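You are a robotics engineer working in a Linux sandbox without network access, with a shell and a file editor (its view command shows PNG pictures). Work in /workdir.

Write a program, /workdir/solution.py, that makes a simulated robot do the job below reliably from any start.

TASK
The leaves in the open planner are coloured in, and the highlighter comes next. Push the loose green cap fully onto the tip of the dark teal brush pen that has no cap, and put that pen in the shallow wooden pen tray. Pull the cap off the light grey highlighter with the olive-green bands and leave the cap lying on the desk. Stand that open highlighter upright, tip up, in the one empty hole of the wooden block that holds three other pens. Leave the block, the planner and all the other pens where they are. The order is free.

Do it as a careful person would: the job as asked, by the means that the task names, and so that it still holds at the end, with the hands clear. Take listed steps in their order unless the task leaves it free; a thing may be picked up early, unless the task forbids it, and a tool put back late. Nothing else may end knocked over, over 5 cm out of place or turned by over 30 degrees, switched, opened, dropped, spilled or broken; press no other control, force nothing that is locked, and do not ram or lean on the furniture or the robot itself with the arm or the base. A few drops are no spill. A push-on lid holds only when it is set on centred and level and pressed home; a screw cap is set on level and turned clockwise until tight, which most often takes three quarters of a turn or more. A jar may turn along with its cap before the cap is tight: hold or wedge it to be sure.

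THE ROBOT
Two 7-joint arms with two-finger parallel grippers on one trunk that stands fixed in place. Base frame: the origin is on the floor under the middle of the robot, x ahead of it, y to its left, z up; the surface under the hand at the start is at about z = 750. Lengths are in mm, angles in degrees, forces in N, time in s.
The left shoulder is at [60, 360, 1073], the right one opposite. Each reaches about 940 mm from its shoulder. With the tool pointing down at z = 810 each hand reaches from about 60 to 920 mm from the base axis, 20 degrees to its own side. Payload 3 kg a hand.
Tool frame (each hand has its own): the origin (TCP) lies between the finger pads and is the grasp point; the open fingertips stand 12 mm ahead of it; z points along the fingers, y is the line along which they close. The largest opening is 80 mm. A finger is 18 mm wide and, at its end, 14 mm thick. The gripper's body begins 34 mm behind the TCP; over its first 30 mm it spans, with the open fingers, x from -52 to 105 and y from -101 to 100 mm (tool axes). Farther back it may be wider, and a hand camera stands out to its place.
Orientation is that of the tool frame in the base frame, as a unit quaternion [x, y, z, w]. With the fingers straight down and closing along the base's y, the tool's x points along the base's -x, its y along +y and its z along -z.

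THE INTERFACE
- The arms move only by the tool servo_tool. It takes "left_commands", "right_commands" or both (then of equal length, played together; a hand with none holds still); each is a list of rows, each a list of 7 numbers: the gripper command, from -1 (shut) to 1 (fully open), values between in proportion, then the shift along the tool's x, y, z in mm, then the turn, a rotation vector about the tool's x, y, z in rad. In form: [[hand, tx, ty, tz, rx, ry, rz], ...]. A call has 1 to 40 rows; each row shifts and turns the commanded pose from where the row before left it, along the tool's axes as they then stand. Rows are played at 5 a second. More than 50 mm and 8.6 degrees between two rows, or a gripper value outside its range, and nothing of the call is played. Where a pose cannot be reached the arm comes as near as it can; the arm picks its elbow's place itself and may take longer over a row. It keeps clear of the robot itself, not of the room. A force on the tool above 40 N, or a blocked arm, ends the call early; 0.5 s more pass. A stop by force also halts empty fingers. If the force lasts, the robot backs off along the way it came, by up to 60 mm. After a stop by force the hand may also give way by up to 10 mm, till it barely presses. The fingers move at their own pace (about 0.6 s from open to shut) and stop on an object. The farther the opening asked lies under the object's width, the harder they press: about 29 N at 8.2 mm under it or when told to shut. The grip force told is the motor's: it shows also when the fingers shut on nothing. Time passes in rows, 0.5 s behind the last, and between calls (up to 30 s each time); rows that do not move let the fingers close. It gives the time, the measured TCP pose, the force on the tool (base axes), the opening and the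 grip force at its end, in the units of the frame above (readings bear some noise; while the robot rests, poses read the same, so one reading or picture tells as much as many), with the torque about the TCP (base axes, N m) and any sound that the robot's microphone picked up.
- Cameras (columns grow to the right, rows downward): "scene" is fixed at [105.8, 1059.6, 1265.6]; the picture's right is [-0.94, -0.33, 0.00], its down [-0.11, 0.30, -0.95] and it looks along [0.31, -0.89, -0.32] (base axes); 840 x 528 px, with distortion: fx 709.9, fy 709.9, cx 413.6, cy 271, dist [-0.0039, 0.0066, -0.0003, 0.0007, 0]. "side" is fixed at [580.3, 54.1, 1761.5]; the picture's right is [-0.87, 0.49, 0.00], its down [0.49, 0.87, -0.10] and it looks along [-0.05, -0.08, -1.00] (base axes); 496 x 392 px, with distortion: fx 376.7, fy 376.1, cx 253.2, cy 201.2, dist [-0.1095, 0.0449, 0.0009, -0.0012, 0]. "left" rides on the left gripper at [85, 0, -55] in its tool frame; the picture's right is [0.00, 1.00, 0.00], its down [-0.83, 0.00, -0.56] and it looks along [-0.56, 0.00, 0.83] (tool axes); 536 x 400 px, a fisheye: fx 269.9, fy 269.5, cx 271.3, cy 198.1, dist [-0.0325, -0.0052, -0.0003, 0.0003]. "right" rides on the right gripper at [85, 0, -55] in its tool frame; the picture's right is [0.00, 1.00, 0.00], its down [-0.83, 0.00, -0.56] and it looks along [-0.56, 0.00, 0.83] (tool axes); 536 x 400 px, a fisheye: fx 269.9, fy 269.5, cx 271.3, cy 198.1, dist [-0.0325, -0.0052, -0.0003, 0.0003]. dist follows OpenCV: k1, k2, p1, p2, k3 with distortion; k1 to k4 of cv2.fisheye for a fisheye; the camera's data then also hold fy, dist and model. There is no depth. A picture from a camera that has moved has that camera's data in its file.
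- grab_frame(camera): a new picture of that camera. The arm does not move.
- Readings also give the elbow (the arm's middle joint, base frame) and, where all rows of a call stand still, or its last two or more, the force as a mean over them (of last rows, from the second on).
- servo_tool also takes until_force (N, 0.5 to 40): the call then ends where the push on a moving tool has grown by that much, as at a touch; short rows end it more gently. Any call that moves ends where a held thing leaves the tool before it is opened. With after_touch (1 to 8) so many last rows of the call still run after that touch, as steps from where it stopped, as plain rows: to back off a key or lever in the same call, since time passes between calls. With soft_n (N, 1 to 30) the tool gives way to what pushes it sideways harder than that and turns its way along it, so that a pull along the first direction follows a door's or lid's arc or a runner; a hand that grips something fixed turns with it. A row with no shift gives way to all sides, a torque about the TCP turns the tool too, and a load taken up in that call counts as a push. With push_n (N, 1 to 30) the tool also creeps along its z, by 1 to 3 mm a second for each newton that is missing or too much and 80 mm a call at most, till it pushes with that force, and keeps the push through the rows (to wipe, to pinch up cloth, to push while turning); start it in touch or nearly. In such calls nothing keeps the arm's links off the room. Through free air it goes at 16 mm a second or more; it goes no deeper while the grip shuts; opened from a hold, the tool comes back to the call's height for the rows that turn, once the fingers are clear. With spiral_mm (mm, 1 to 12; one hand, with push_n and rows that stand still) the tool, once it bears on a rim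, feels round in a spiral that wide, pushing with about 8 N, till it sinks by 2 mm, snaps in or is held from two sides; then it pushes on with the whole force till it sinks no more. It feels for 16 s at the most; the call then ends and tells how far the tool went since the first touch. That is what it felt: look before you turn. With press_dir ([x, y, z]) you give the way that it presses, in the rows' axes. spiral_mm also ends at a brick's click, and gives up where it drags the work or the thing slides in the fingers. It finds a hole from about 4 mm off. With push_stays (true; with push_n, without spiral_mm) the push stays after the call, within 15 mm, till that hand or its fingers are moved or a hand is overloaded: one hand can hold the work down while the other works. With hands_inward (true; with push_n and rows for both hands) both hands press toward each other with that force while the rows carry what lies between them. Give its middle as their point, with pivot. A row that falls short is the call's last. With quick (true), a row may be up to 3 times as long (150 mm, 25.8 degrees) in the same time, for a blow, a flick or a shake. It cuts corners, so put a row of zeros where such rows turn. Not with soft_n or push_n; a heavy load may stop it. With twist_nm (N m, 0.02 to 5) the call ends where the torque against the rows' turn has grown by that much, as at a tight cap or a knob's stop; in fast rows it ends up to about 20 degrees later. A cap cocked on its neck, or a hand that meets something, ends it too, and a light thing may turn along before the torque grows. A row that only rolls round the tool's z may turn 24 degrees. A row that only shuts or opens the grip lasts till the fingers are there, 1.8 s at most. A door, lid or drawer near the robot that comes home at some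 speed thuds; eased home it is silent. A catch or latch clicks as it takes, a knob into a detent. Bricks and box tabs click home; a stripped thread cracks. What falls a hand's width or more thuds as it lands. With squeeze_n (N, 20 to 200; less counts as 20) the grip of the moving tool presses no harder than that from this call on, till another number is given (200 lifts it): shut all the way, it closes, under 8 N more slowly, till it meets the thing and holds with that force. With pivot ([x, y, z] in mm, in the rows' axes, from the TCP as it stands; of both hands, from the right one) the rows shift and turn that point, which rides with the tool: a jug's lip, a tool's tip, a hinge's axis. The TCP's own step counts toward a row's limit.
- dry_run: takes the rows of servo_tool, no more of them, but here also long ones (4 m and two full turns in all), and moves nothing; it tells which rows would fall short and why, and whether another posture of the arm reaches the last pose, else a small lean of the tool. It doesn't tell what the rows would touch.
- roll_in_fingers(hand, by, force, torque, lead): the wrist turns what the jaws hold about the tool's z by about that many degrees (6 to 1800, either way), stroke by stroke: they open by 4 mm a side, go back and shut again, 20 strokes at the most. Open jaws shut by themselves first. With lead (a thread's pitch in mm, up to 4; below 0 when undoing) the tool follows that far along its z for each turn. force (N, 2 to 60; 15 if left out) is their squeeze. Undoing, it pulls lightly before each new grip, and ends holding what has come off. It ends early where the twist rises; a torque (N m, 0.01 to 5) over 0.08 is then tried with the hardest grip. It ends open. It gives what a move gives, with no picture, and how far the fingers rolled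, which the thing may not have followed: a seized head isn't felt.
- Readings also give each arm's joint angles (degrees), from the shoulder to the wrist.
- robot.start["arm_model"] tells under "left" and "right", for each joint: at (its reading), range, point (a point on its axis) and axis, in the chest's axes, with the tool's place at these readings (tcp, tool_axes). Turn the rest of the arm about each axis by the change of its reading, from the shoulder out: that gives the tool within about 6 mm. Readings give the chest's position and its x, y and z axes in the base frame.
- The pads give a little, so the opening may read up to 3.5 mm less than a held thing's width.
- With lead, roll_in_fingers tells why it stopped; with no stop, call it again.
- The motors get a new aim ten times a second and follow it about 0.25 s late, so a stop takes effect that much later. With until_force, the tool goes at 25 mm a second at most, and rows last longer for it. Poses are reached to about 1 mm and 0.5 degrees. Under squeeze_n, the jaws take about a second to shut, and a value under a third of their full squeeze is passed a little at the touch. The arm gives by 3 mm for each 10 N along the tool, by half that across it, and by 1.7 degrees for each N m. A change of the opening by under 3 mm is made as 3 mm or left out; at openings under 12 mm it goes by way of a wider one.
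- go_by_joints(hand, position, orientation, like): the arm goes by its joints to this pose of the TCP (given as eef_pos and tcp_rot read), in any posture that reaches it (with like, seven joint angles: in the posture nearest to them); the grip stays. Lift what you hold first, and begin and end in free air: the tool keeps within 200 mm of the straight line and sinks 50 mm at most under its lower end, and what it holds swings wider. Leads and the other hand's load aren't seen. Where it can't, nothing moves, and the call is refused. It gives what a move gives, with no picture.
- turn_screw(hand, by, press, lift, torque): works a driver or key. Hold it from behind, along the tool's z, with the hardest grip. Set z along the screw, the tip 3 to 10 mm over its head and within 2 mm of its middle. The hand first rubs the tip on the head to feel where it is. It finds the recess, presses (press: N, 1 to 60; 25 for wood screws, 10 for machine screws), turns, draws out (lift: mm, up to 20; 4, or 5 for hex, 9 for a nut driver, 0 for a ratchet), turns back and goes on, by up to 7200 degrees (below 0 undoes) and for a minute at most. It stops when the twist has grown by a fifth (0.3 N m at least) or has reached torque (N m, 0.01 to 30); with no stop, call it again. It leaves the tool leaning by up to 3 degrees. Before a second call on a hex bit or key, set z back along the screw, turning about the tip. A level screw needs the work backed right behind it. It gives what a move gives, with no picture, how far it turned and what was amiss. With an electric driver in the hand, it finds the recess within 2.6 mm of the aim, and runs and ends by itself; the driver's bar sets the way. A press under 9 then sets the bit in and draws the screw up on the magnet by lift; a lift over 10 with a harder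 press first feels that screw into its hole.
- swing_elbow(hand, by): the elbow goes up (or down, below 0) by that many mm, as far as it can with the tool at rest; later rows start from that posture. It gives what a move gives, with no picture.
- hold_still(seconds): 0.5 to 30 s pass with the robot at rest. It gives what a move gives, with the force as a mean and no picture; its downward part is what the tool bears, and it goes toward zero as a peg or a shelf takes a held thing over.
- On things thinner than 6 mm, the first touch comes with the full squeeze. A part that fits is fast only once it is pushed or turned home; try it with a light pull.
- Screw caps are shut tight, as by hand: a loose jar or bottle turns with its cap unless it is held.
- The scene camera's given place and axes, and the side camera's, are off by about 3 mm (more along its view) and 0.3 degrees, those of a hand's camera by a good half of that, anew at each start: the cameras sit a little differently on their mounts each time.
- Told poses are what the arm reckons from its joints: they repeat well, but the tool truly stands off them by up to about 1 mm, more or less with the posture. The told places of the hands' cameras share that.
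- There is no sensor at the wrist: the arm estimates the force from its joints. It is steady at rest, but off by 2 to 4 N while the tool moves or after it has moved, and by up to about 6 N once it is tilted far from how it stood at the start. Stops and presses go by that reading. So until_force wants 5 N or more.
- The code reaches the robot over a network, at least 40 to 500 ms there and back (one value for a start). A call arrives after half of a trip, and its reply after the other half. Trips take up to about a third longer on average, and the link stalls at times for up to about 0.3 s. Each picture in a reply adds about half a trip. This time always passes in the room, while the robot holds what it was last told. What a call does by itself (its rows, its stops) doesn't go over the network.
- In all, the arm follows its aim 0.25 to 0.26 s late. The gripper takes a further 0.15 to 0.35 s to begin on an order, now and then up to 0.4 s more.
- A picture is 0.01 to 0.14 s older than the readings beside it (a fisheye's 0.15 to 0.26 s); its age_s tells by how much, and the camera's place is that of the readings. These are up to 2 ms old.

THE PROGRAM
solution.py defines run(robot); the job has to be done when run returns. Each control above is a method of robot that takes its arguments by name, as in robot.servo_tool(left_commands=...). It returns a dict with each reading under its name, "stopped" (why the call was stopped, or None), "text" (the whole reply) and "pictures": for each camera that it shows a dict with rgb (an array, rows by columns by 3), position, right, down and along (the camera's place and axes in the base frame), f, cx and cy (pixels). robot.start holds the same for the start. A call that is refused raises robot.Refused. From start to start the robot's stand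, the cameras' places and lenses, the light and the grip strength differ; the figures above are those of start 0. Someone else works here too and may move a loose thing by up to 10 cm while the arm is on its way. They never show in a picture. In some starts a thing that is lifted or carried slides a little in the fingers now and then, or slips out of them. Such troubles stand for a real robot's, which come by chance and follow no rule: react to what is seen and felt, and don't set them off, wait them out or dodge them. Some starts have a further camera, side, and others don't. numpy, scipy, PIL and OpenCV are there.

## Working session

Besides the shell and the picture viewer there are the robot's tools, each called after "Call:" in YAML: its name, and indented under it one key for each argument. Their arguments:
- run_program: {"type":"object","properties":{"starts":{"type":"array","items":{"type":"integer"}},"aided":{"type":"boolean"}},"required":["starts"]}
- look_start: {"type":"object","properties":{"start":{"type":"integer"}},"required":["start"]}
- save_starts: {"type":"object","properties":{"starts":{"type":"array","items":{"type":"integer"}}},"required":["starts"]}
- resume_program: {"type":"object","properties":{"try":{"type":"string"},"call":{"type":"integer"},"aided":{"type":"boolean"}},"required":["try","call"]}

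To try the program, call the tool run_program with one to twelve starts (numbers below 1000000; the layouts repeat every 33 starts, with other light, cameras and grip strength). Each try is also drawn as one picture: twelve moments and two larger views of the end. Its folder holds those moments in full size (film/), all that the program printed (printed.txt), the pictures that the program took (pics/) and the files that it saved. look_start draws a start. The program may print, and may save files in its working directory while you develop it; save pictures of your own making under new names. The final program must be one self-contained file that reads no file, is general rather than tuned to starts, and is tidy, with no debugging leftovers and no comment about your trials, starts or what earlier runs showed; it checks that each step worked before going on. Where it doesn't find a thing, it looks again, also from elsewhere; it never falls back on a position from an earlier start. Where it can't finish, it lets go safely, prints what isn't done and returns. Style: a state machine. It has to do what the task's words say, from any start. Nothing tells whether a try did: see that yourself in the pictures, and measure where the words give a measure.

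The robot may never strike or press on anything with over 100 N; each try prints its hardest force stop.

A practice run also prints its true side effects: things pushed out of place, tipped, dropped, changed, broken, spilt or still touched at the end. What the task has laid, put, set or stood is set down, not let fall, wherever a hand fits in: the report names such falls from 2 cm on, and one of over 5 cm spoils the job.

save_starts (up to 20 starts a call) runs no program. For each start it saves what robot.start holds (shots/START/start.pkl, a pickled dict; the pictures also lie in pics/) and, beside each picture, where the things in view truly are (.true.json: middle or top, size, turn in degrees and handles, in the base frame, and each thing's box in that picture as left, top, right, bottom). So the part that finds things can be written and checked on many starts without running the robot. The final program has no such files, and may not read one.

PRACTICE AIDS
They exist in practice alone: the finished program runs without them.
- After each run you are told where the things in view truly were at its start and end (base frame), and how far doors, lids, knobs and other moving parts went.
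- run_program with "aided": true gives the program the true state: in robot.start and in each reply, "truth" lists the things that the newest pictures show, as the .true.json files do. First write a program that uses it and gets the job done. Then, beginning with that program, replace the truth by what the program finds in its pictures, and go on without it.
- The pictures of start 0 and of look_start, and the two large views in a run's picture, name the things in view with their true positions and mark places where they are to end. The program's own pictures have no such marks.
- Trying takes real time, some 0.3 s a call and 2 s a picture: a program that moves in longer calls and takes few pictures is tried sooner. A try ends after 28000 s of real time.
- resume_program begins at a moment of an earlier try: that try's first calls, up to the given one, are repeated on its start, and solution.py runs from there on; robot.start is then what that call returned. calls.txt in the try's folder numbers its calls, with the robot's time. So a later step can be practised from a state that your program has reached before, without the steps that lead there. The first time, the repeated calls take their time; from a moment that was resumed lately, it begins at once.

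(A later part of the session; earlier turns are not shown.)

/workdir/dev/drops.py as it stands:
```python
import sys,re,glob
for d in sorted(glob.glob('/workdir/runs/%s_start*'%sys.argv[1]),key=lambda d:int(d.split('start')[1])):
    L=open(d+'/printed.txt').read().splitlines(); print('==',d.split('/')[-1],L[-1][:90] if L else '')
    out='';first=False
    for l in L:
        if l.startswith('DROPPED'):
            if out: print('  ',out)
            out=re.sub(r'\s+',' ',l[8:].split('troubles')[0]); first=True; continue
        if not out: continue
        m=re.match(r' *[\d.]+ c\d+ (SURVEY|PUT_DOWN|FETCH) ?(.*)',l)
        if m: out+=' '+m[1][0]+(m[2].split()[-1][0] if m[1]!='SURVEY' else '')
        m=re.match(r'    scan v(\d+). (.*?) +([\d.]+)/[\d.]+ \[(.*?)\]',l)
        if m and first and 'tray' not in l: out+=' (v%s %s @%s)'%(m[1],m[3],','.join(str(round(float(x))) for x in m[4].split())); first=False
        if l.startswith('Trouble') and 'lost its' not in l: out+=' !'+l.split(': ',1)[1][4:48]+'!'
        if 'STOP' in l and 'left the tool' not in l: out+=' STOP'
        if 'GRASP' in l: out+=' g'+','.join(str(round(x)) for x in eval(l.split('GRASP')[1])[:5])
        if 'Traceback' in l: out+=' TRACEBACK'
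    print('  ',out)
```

Call:
run_program:
  starts: [0,1,2,3]
  aided: true

```text
start 0: the program ran to its end; ended at 659 s after 241 calls; force stops 0; side effects: none; picture: runs/023_start0/film.png
truly, at the start (base frame, mm): sage brush pen middle [818.0, -104.0, 767.0], turned 13.0 degrees; pen tray top [500.0, -150.0, 755.0], turned -90.0 degrees; olive highlighter middle [468.0, 100.0, 756.0], turned -90.0 degrees; marker stand's hole top [570.0, 256.0, 754.0], turned 90.0 degrees; blush highlighter cap middle [571.0, 230.0, 872.0], turned -180.0 degrees; sepia fineliner cap middle [571.0, 204.0, 872.0], turned -180.0 degrees; black fineliner cap middle [571.0, 178.0, 872.0], turned -180.0 degrees; mist pen cap middle [572.0, -147.0, 761.0], turned -90.0 degrees; brick pen cap middle [570.0, -167.0, 761.0], turned -90.0 degrees; cocoa pen cap middle [571.0, -126.0, 761.0], turned -90.0 degrees; sky pen cap middle [570.0, -106.0, 761.0], turned -90.0 degrees; plum pen cap middle [572.0, -85.0, 761.0], turned -90.0 degrees; mist brush pen middle [497.0, -147.0, 760.0], turned -90.0 degrees; coral pen cap middle [571.0, -65.0, 761.0], turned -90.0 degrees; cocoa brush pen middle [496.0, -126.0, 760.0], turned -90.0 degrees; brick brush pen middle [495.0, -167.0, 760.0], turned -90.0 degrees
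truly, at the end (base frame, mm): sage brush pen middle [818.0, -103.0, 767.0], turned 14.0 degrees; pen tray top [500.0, -150.0, 755.0], turned -90.0 degrees; olive highlighter middle [468.0, 100.0, 756.0], turned -90.0 degrees; marker stand's hole top [570.0, 256.0, 754.0], turned 90.0 degrees; black fineliner cap middle [571.0, 178.0, 872.0], turned -180.0 degrees; sepia fineliner cap middle [571.0, 204.0, 872.0], turned -180.0 degrees; blush highlighter cap middle [571.0, 230.0, 872.0], turned -180.0 degrees; black fineliner middle [570.0, 178.0, 816.0], turned -180.0 degrees; left calendar page middle [777.0, 116.0, 762.0], its own corners [[659.0, 146.0, 764.0], [703.0, 16.0, 759.0], [897.0, 85.0, 759.0], [849.0, 214.0, 764.0]], 100% lying open; binder clip lever middle [752.0, 180.0, 765.0], turned to 32.4 degrees (shut 0.0, open 67.0); planner cover middle [776.0, 118.0, 757.0], turned to 177.9 degrees (shut 0.0, open 180.0); sepia fineliner middle [570.0, 204.0, 816.0], turned -180.0 degrees; bookmark ribbon middle [669.0, 11.0, 751.0], its own corners [[702.0, 16.0, 756.0], [700.0, 25.0, 756.0], [636.0, 6.0, 750.0], [639.0, -2.0, 750.0]], 100% lying open; wire binder clip middle [748.0, 191.0, 752.0], turned 107.0 degrees; eraser middle [630.0, -420.0, 756.0], turned -70.0 degrees; blush highlighter middle [570.0, 230.0, 816.0], turned -180.0 degrees
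truly, parts that move: binder clip lever turns from 0 (shut) to 67 (open) degrees: 32.9 at the start, 32.4 to 33.8 on the way, 32.4 at the end; planner cover turns from 0 (shut) to 180 (open) degrees: 177.9 at the start, 177.9 to 177.9 on the way, 177.9 at the end; binder clip lever turns from 0 (shut) to 67 (open) degrees: 33 at the start, 32.3 to 33 on the way, 32.4 at the end; binder clip lever turns from 0 (shut) to 68 (open) degrees: 31.4 at the start, 31.4 to 31.4 on the way, 31.4 at the end; label printer's power key slides from 0 (shut) to 2 (open) mm: -0 at the start, -0 to -0 on the way, -0 at the end; print key slides from 0 (shut) to 2 (open) mm: -0 at the start, -0 to -0 on the way, -0 at the end; ink pad lid turns from 0 (shut) to 175 (open) degrees: -0 at the start, -0 to -0 on the way, -0 at the end; planner spine turns from -2 (shut) to 93 (open) degrees: 89 at the start, 89 to 89 on the way, 89 at the end
                                                                                                                                                                                                                                                                                                                                                                                                                                                                                                                                                                                                                                                                                                                                                                                                                                                                                                                                                                                                                                                                                                                                                                                                                                                                                                                                                                                                                                                                                                                      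                                                                                                                                                                                                                                                                                                                                                                                                                                                                                                                                                                                                                                                                                                                                                                                                                                                                                                                                                                                                                                    
END 658.5 c241 {'toss': 14} ['withdraw']

start 1: the program ran to its end; ended at 1162 s after 486 calls; force stops 0; side effects: none; picture: runs/023_start1/film.png
truly, at the start (base frame, mm): sage brush pen middle [768.0, -154.0, 767.0], turned 13.0 degrees; pen tray top [450.0, -200.0, 755.0], turned -90.0 degrees; olive highlighter middle [418.0, 50.0, 756.0], turned -90.0 degrees; marker stand's hole top [520.0, 206.0, 754.0], turned 90.0 degrees; blush highlighter cap middle [521.0, 180.0, 872.0], turned -180.0 degrees; sepia fineliner cap middle [521.0, 154.0, 872.0], turned -180.0 degrees; black fineliner cap middle [521.0, 128.0, 872.0], turned -180.0 degrees; blush highlighter middle [520.0, 180.0, 816.0], turned -180.0 degrees; sepia fineliner middle [520.0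, 154.0, 816.0], turned -180.0 degrees; black fineliner middle [520.0, 128.0, 816.0], turned -180.0 degrees; mist pen cap middle [522.0, -197.0, 761.0], turned -90.0 degrees; brick pen cap middle [520.0, -217.0, 761.0], turned -90.0 degrees; cocoa pen cap middle [521.0, -176.0, 761.0], turned -90.0 degrees; mist brush pen middle [447.0, -197.0, 760.0], turned -90.0 degrees; brick brush pen middle [445.0, -217.0, 760.0], turned -90.0 degrees; cocoa brush pen middle [446.0, -176.0, 760.0], turned -90.0 degrees
truly, at the end (base frame, mm): sage brush pen middle [768.0, -154.0, 767.0], turned 14.0 degrees; pen tray top [448.0, -200.0, 755.0], turned -90.0 degrees; olive highlighter middle [418.0, 50.0, 756.0], turned -90.0 degrees; marker stand's hole top [520.0, 206.0, 754.0], turned 90.0 degrees; black fineliner cap middle [521.0, 128.0, 872.0], turned -180.0 degrees; sepia fineliner cap middle [521.0, 154.0, 872.0], turned -180.0 degrees; blush highlighter cap middle [521.0, 180.0, 872.0], turned -180.0 degrees; rose brush pen middle [728.0, -273.0, 755.0], turned 168.0 degrees; binder clip lever middle [701.0, 131.0, 765.0], turned to 32.4 degrees (shut 0.0, open 67.0); black fineliner middle [520.0, 128.0, 816.0], turned -180.0 degrees; sepia fineliner middle [520.0, 154.0, 816.0], turned -180.0 degrees; blush highlighter middle [520.0, 180.0, 816.0], turned -180.0 degrees; wire binder clip middle [698.0, 141.0, 752.0], turned 107.0 degrees; left calendar page middle [727.0, 66.0, 762.0], its own corners [[609.0, 96.0, 764.0], [653.0, -34.0, 759.0], [847.0, 35.0, 759.0], [799.0, 164.0, 764.0]], 100% lying open; planner cover middle [726.0, 68.0, 757.0], turned to 177.9 degrees (shut 0.0, open 180.0); rose pen cap middle [744.0, -199.0, 756.0], turned 168.0 degrees
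truly, parts that move: binder clip lever turns from 0 (shut) to 67 (open) degrees: 32.9 at the start, 32.4 to 33.5 on the way, 32.4 at the end; binder clip lever turns from 0 (shut) to 68 (open) degrees: 31.4 at the start, 31.4 to 31.4 on the way, 31.4 at the end; planner cover turns from 0 (shut) to 180 (open) degrees: 177.9 at the start, 177.9 to 177.9 on the way, 177.9 at the end; binder clip lever turns from 0 (shut) to 67 (open) degrees: 32.9 at the start, 32.4 to 32.9 on the way, 32.4 at the end; label printer's power key slides from 0 (shut) to 2 (open) mm: -0 at the start, -0 to -0 on the way, -0 at the end; print key slides from 0 (shut) to 2 (open) mm: -0 at the start, -0 to -0 on the way, -0 at the end; ink pad lid turns from 0 (shut) to 175 (open) degrees: -0 at the start, -0 to -0 on the way, -0 at the end; cassette flap turns from 0 (shut) to 110 (open) degrees: -0 at the start, -0 to -0 on the way, -0 at the end
                                                                                                                                                                                                                                                                                                                                                                                                                                                                                                                                                                                                                                                                                                                                                                                                                                                                                                                                                                                                                                                                                                                                                                                                                                                                                                                                                                                                                                                                                                                  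                                                                                                                                                                                                                                                                                                                                                                                                                                                                                                                                                                                                                                                                                                                                                                                                                                                                                                                                                                                                                                       
END 1162.0 c486 {'toss': 14} ['withdraw']

start 2: the program ran to its end; ended at 376 s after 157 calls; force stops 0; side effects: none; picture: runs/023_start2/film.png
truly, at the start (base frame, mm): sage brush pen middle [768.0, -104.0, 767.0], turned 13.0 degrees; pen tray top [450.0, -150.0, 755.0], turned -90.0 degrees; olive highlighter middle [418.0, 100.0, 756.0], turned -90.0 degrees; marker stand's hole top [520.0, 256.0, 754.0], turned 90.0 degrees; blush highlighter cap middle [521.0, 230.0, 872.0], turned 180.0 degrees; sepia fineliner cap middle [521.0, 204.0, 872.0], turned 180.0 degrees; black fineliner cap middle [521.0, 178.0, 872.0], turned 180.0 degrees; blush highlighter middle [520.0, 230.0, 816.0], turned 180.0 degrees; sepia fineliner middle [520.0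, 204.0, 816.0], turned 180.0 degrees; mist pen cap middle [522.0, -147.0, 761.0], turned -90.0 degrees; brick pen cap middle [520.0, -167.0, 761.0], turned -90.0 degrees; cocoa pen cap middle [521.0, -126.0, 761.0], turned -90.0 degrees; sky pen cap middle [520.0, -106.0, 761.0], turned -90.0 degrees; black fineliner middle [520.0, 178.0, 816.0], turned 180.0 degrees; mist brush pen middle [446.0, -147.0, 760.0], turned -90.0 degrees; brick brush pen middle [444.0, -167.0, 760.0], turned -90.0 degrees
truly, at the end (base frame, mm): sage brush pen middle [768.0, -104.0, 767.0], turned 14.0 degrees; pen tray top [450.0, -150.0, 755.0], turned -90.0 degrees; olive highlighter middle [418.0, 100.0, 756.0], turned -90.0 degrees; marker stand's hole top [520.0, 256.0, 754.0], turned 90.0 degrees; rose brush pen middle [717.0, -217.0, 755.0], turned 154.0 degrees; binder clip lever middle [701.0, 180.0, 765.0], turned to 32.5 degrees (shut 0.0, open 67.0); left calendar page middle [727.0, 116.0, 762.0], its own corners [[609.0, 146.0, 764.0], [653.0, 15.0, 759.0], [847.0, 84.0, 759.0], [799.0, 214.0, 764.0]], 100% lying open; planner cover middle [726.0, 118.0, 757.0], turned to 177.9 degrees (shut 0.0, open 180.0); wire binder clip middle [698.0, 191.0, 752.0], turned 107.0 degrees; black fineliner cap middle [521.0, 178.0, 872.0], turned 180.0 degrees; sepia fineliner cap middle [521.0, 204.0, 872.0], turned 180.0 degrees; blush highlighter cap middle [521.0, 230.0, 872.0], turned 180.0 degrees; eraser middle [580.0, -420.0, 756.0], turned -70.0 degrees; brick pen cap middle [520.0, -167.0, 761.0], turned -90.0 degrees; rose pen cap middle [751.0, -149.0, 756.0], turned 154.0 degrees; mist pen cap middle [522.0, -147.0, 761.0], turned -90.0 degrees
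truly, parts that move: binder clip lever turns from 0 (shut) to 67 (open) degrees: 32.9 at the start, 32.1 to 33.9 on the way, 32.5 at the end; planner cover turns from 0 (shut) to 180 (open) degrees: 177.9 at the start, 177.9 to 177.9 on the way, 177.9 at the end; binder clip lever turns from 0 (shut) to 68 (open) degrees: 31.4 at the start, 31.4 to 31.4 on the way, 31.4 at the end; binder clip lever turns from 0 (shut) to 67 (open) degrees: 32.9 at the start, 32.5 to 32.9 on the way, 32.5 at the end; label printer's power key slides from 0 (shut) to 2 (open) mm: -0 at the start, -0 to -0 on the way, -0 at the end; ink pad lid turns from 0 (shut) to 175 (open) degrees: -0 at the start, -0 to -0 on the way, -0 at the end; cassette flap turns from 0 (shut) to 110 (open) degrees: -0 at the start, -0 to -0 on the way, -0 at the end
                                                                                                                                                                                                                                                                                                                                                                                                                                                                                                                                                                                                                                                                                                                                                                                                                                                                                                                                                                                                                                                                                                                                                                                                                                                                                                                                                                                                                                                                                                                                                                                                                      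                                                                                                                                                                                                                                                                                                                                                                                                                                                                                                                                                                                                                                                                                                                                                                                                                                                                                                                                    
END 376.0 c157 {'toss': 14} ['withdraw']

start 3: the program ran to its end; ended at 379 s after 160 calls; force stops 0; side effects: none; picture: runs/023_start3/film.png
truly, at the start (base frame, mm): sage brush pen middle [818.0, -104.0, 767.0], turned 13.0 degrees; pen tray top [500.0, -150.0, 755.0], turned -90.0 degrees; olive highlighter middle [468.0, 100.0, 756.0], turned -90.0 degrees; marker stand's hole top [570.0, 256.0, 754.0], turned 90.0 degrees; blush highlighter cap middle [571.0, 230.0, 872.0], turned 180.0 degrees; sepia fineliner cap middle [571.0, 204.0, 872.0], turned 180.0 degrees; black fineliner cap middle [571.0, 178.0, 872.0], turned 180.0 degrees; brick brush pen middle [494.0, -167.0, 760.0], turned -90.0 degrees; mist brush pen middle [496.0, -147.0, 760.0], turned -90.0 degrees; brick pen cap middle [570.0, -167.0, 761.0], turned -90.0 degrees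; pen tray middle [500.0, -150.0, 758.0], turned -90.0 degrees; cocoa brush pen middle [495.0, -126.0, 760.0], turned -90.0 degrees; mist pen cap middle [572.0, -147.0, 761.0], turned -90.0 degrees; cocoa pen cap middle [571.0, -126.0, 761.0], turned -90.0 degrees; sky brush pen middle [494.0, -106.0, 760.0], turned -90.0 degrees; sky pen cap middle [570.0, -106.0, 761.0], turned -90.0 degrees
truly, at the end (base frame, mm): sage brush pen middle [818.0, -104.0, 767.0], turned 14.0 degrees; pen tray top [500.0, -150.0, 755.0], turned -90.0 degrees; olive highlighter middle [468.0, 100.0, 756.0], turned -90.0 degrees; marker stand's hole top [570.0, 256.0, 754.0], turned 90.0 degrees; black fineliner cap middle [571.0, 178.0, 872.0], turned 180.0 degrees; sepia fineliner cap middle [571.0, 204.0, 872.0], turned 180.0 degrees; blush highlighter cap middle [571.0, 230.0, 872.0], turned 180.0 degrees; binder clip lever middle [751.0, 180.0, 765.0], turned to 32.4 degrees (shut 0.0, open 67.0); left calendar page middle [777.0, 116.0, 762.0], its own corners [[659.0, 146.0, 764.0], [703.0, 16.0, 759.0], [897.0, 84.0, 759.0], [849.0, 213.0, 764.0]], 100% lying open; black fineliner middle [570.0, 178.0, 816.0], turned 180.0 degrees; planner cover middle [776.0, 118.0, 757.0], turned to 177.9 degrees (shut 0.0, open 180.0); wire binder clip middle [748.0, 191.0, 752.0], turned 107.0 degrees; rose brush pen middle [767.0, -217.0, 755.0], turned 154.0 degrees; brick pen cap middle [570.0, -167.0, 761.0], turned -90.0 degrees; sepia fineliner middle [570.0, 204.0, 816.0], turned 180.0 degrees; eraser middle [630.0, -420.0, 756.0], turned -70.0 degrees
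truly, parts that move: binder clip lever turns from 0 (shut) to 67 (open) degrees: 32.9 at the start, 32.4 to 33.9 on the way, 32.4 at the end; planner cover turns from 0 (shut) to 180 (open) degrees: 177.9 at the start, 177.9 to 177.9 on the way, 177.9 at the end; binder clip lever turns from 0 (shut) to 67 (open) degrees: 33.7 at the start, 32.1 to 33.7 on the way, 32.4 at the end; binder clip lever turns from 0 (shut) to 68 (open) degrees: 31.4 at the start, 31.4 to 31.4 on the way, 31.4 at the end; label printer's power key slides from 0 (shut) to 2 (open) mm: -0 at the start, -0 to -0 on the way, -0 at the end; ink pad lid turns from 0 (shut) to 175 (open) degrees: -0 at the start, -0 to -0 on the way, -0 at the end; print key slides from 0 (shut) to 2 (open) mm: -0 at the start, -0 to -0 on the way, -0 at the end; cassette flap turns from 0 (shut) to 110 (open) degrees: -0 at the start, -0 to -0 on the way, -0 at the end
                                                                                                                                                                                                                                                                                                                                                                                                                                                                                                                                                                                                                                                                                                                                                                                                                                                                                                                                                                                                                                                                                                                                                                                                                                                                                                                                                                                                                                                                                                                  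                                                                                                                                                                                                                                                                                                                                                                                                                                                                                                                                                                                                                                                                                                                                                                                                                                                                                                                                                                                                                                        
END 378.8 c160 {'toss': 14} ['withdraw']
```

```bash
cd /workdir && python3 dev/drops.py 023; cat dev/toss.py; wc -l src/*.py
```

```text
== 023_start0 END 658.5 c241 {'toss': 14} ['withdraw']
   wall from [ 625. -116. 775.] az 73  Fl (v09 0.95 @620,-126,758) g0,82,0,0,0 Pl Fl g5,0,0,0,0
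   in from [ 544. -215. 820.] az 71  Fl (v18 0.83 @539,-214,759) g5,0,0,0,0
   in from [ 545. -104. 820.] az 87  Fl !green cap is not where it was! S !green cap is nowhere to be seen! S (v32 0.76 @542,-89,789) Fl !green cap is not where it was! S Fl g16,300,-15,0,0 !fingers did not get round the green cap alon! Fl !green cap is not where it was! S !green cap is nowhere to be seen! S Fl !green cap is not where it was! S Fl !green cap is not where it was! S Fl !green cap is not where it was! S !green cap is nowhere to be seen! S !green cap is nowhere to be seen! S !green cap is nowhere to be seen! S Fl !green cap is not where it was!
== 023_start1 END 1162.0 c486 {'toss': 14} ['withdraw']
   wall from [ 562. -133. 774.] az 259  Fl (v09 0.95 @577,-132,757) g0,90,0,0,0 Pl Fl g5,0,0,0,0
   in from [ 375. -189. 821.] az 6  Fl !green cap is not where it was! S (v20 0.76 @374,-189,764) !green cap is nowhere to be seen! S !green cap is nowhere to be seen! S !green cap is nowhere to be seen! S Fl g5,0,0,0,0
   wall from [ 571. -182. 773.] az 236  Fl (v51 0.92 @576,-168,758) g-17,0,0,0,0 Pl Fl !green cap is not where it was! S Fr g5,0,0,0,0 Pr Fl g5,0,0,0,0 Pl Fl g5,0,0,0,0 Fl !green cap is not where it was! S !green cap is nowhere to be seen! S Fr g5,180,0,0,0 Pr Fl g-2,0,0,0,0
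   wall from [ 574. -165. 774.] az 261  Fl (v107 0.95 @576,-149,757) g0,90,0,0,0 Pl Fl g5,0,0,0,0 Pl Fl g5,0,0,0,0
   in from [ 513. -177. 820.] az 39  Fl !green cap is not where it was! S !green cap is nowhere to be seen! S !green cap is nowhere to be seen! S !green cap is nowhere to be seen! S !green cap is nowhere to be seen! S !green cap is nowhere to be seen! S !green cap is nowhere to be seen! S !green cap is nowhere to be seen! S !green cap is nowhere to be seen! S !green cap is nowhere to be seen! S !green cap is nowhere to be seen! S !green cap is nowhere to be seen! S !green cap is nowhere to be seen!
== 023_start2 END 376.0 c157 {'toss': 14} ['withdraw']
   in from [526. -89. 819.] az 12  Fl !green cap is not where it was! S !green cap is nowhere to be seen! S !green cap is nowhere to be seen! S !green cap is nowhere to be seen! S !green cap is nowhere to be seen! S !green cap is nowhere to be seen! S !green cap is nowhere to be seen! S !green cap is nowhere to be seen! S !green cap is nowhere to be seen! S !green cap is nowhere to be seen! S !green cap is nowhere to be seen! S !green cap is nowhere to be seen! S !green cap is nowhere to be seen!
== 023_start3 END 378.8 c160 {'toss': 14} ['withdraw']
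   in from [ 559. -115. 821.] az 350  Fl !green cap is not where it was! S (v16 0.72 @561,-112,792) !green cap is nowhere to be seen! S !green cap is nowhere to be seen! S !green cap is nowhere to be seen! S Fl !green cap is not where it was! S !green cap is nowhere to be seen! S !green cap is nowhere to be seen! S !green cap is nowhere to be seen! S !green cap is nowhere to be seen! S !green cap is nowhere to be seen! S !green cap is nowhere to be seen! S !green cap is nowhere to be seen! S !green cap is nowhere to be seen!


# ======================= development: put one thing in awkward places again and again, to practise taking it
_SHAPE, _MOST = PEN_CAP, 7
STEPS = (Step("practise", "toss", (_SHAPE,), True, ()), STEPS[-1])
_rng = [None]; _drops = [0]
def _toss(self):
    rig, rng, side = self.rig, _rng[0], HOLDS[_SHAPE].side
    if _drops[0] >= _MOST:
        self.lay_on_desk(side); return self.complete()
    tray, block = self.places[TRAY].place, self.places[BLOCK].place
    for _ in range(99):
        kind = rng.choice(["wall", "in", "pen", "up"] if _SHAPE is PEN_CAP else ["wall", "block", "pen", "in"], p=[0.4, 0.25, 0.2, 0.15])
        az, pitch, z = rng.uniform(0, 360), 0, 40
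        if kind == "wall": xy = tray[:2] + (104 + rng.uniform(7, 22), rng.uniform(-120, 120)); az = rng.choice([90, 270]) + rng.normal(0, 18); z = 24
        if kind == "in": xy = tray[:2] + rng.uniform(-1, 1, 2) * (85, 110); z = 70
        if kind == "pen": xy = tray[:2] + (267, -67) + rng.normal(0, 15, 2); z = 45
        if kind == "block": xy = block[:2] + (rng.uniform(45, 90), rng.uniform(-100, 100)); z = 190
        if kind == "up": xy = np.array([640, -200]) + rng.normal(0, 25, 2); az, pitch, z = 270, 90, 105
        tool = rig.tool_for(side, Pose((*xy, DESK + z), attitude(az, pitch)))
        if can_turn(side, tool) and span(side, backed(tool, WRIST).place) < 790 and clears(tool, self.places[BLOCK]): break
    rig.travel({side: tool})
    _drops[0] += 1
    print("DROPPED", kind, "from", rig.load_pose(side).place.round(), "az", round(az), "troubles before", sum(self.troubles.values()))
    self.troubles.clear(); self.misses.clear(); self.bad_grasps.clear()
    rig.jaws(side, 22); rig.shift(side, 30 * UP); rig.jaws(side, SHUT)
Job.toss = _toss
_init0 = Job.__init__
def _init(self, robot):
    _init0(self, robot)
    _rng[0] = np.random.default_rng(int(np.asarray(robot.start["pictures"]["left"]["rgb"]).sum()))
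Job.__init__ = _init
   86 src/p0_head.py
  440 src/p1_vision.py
  207 src/p2_rig.py
  665 src/p3_job.py
 1398 total
```

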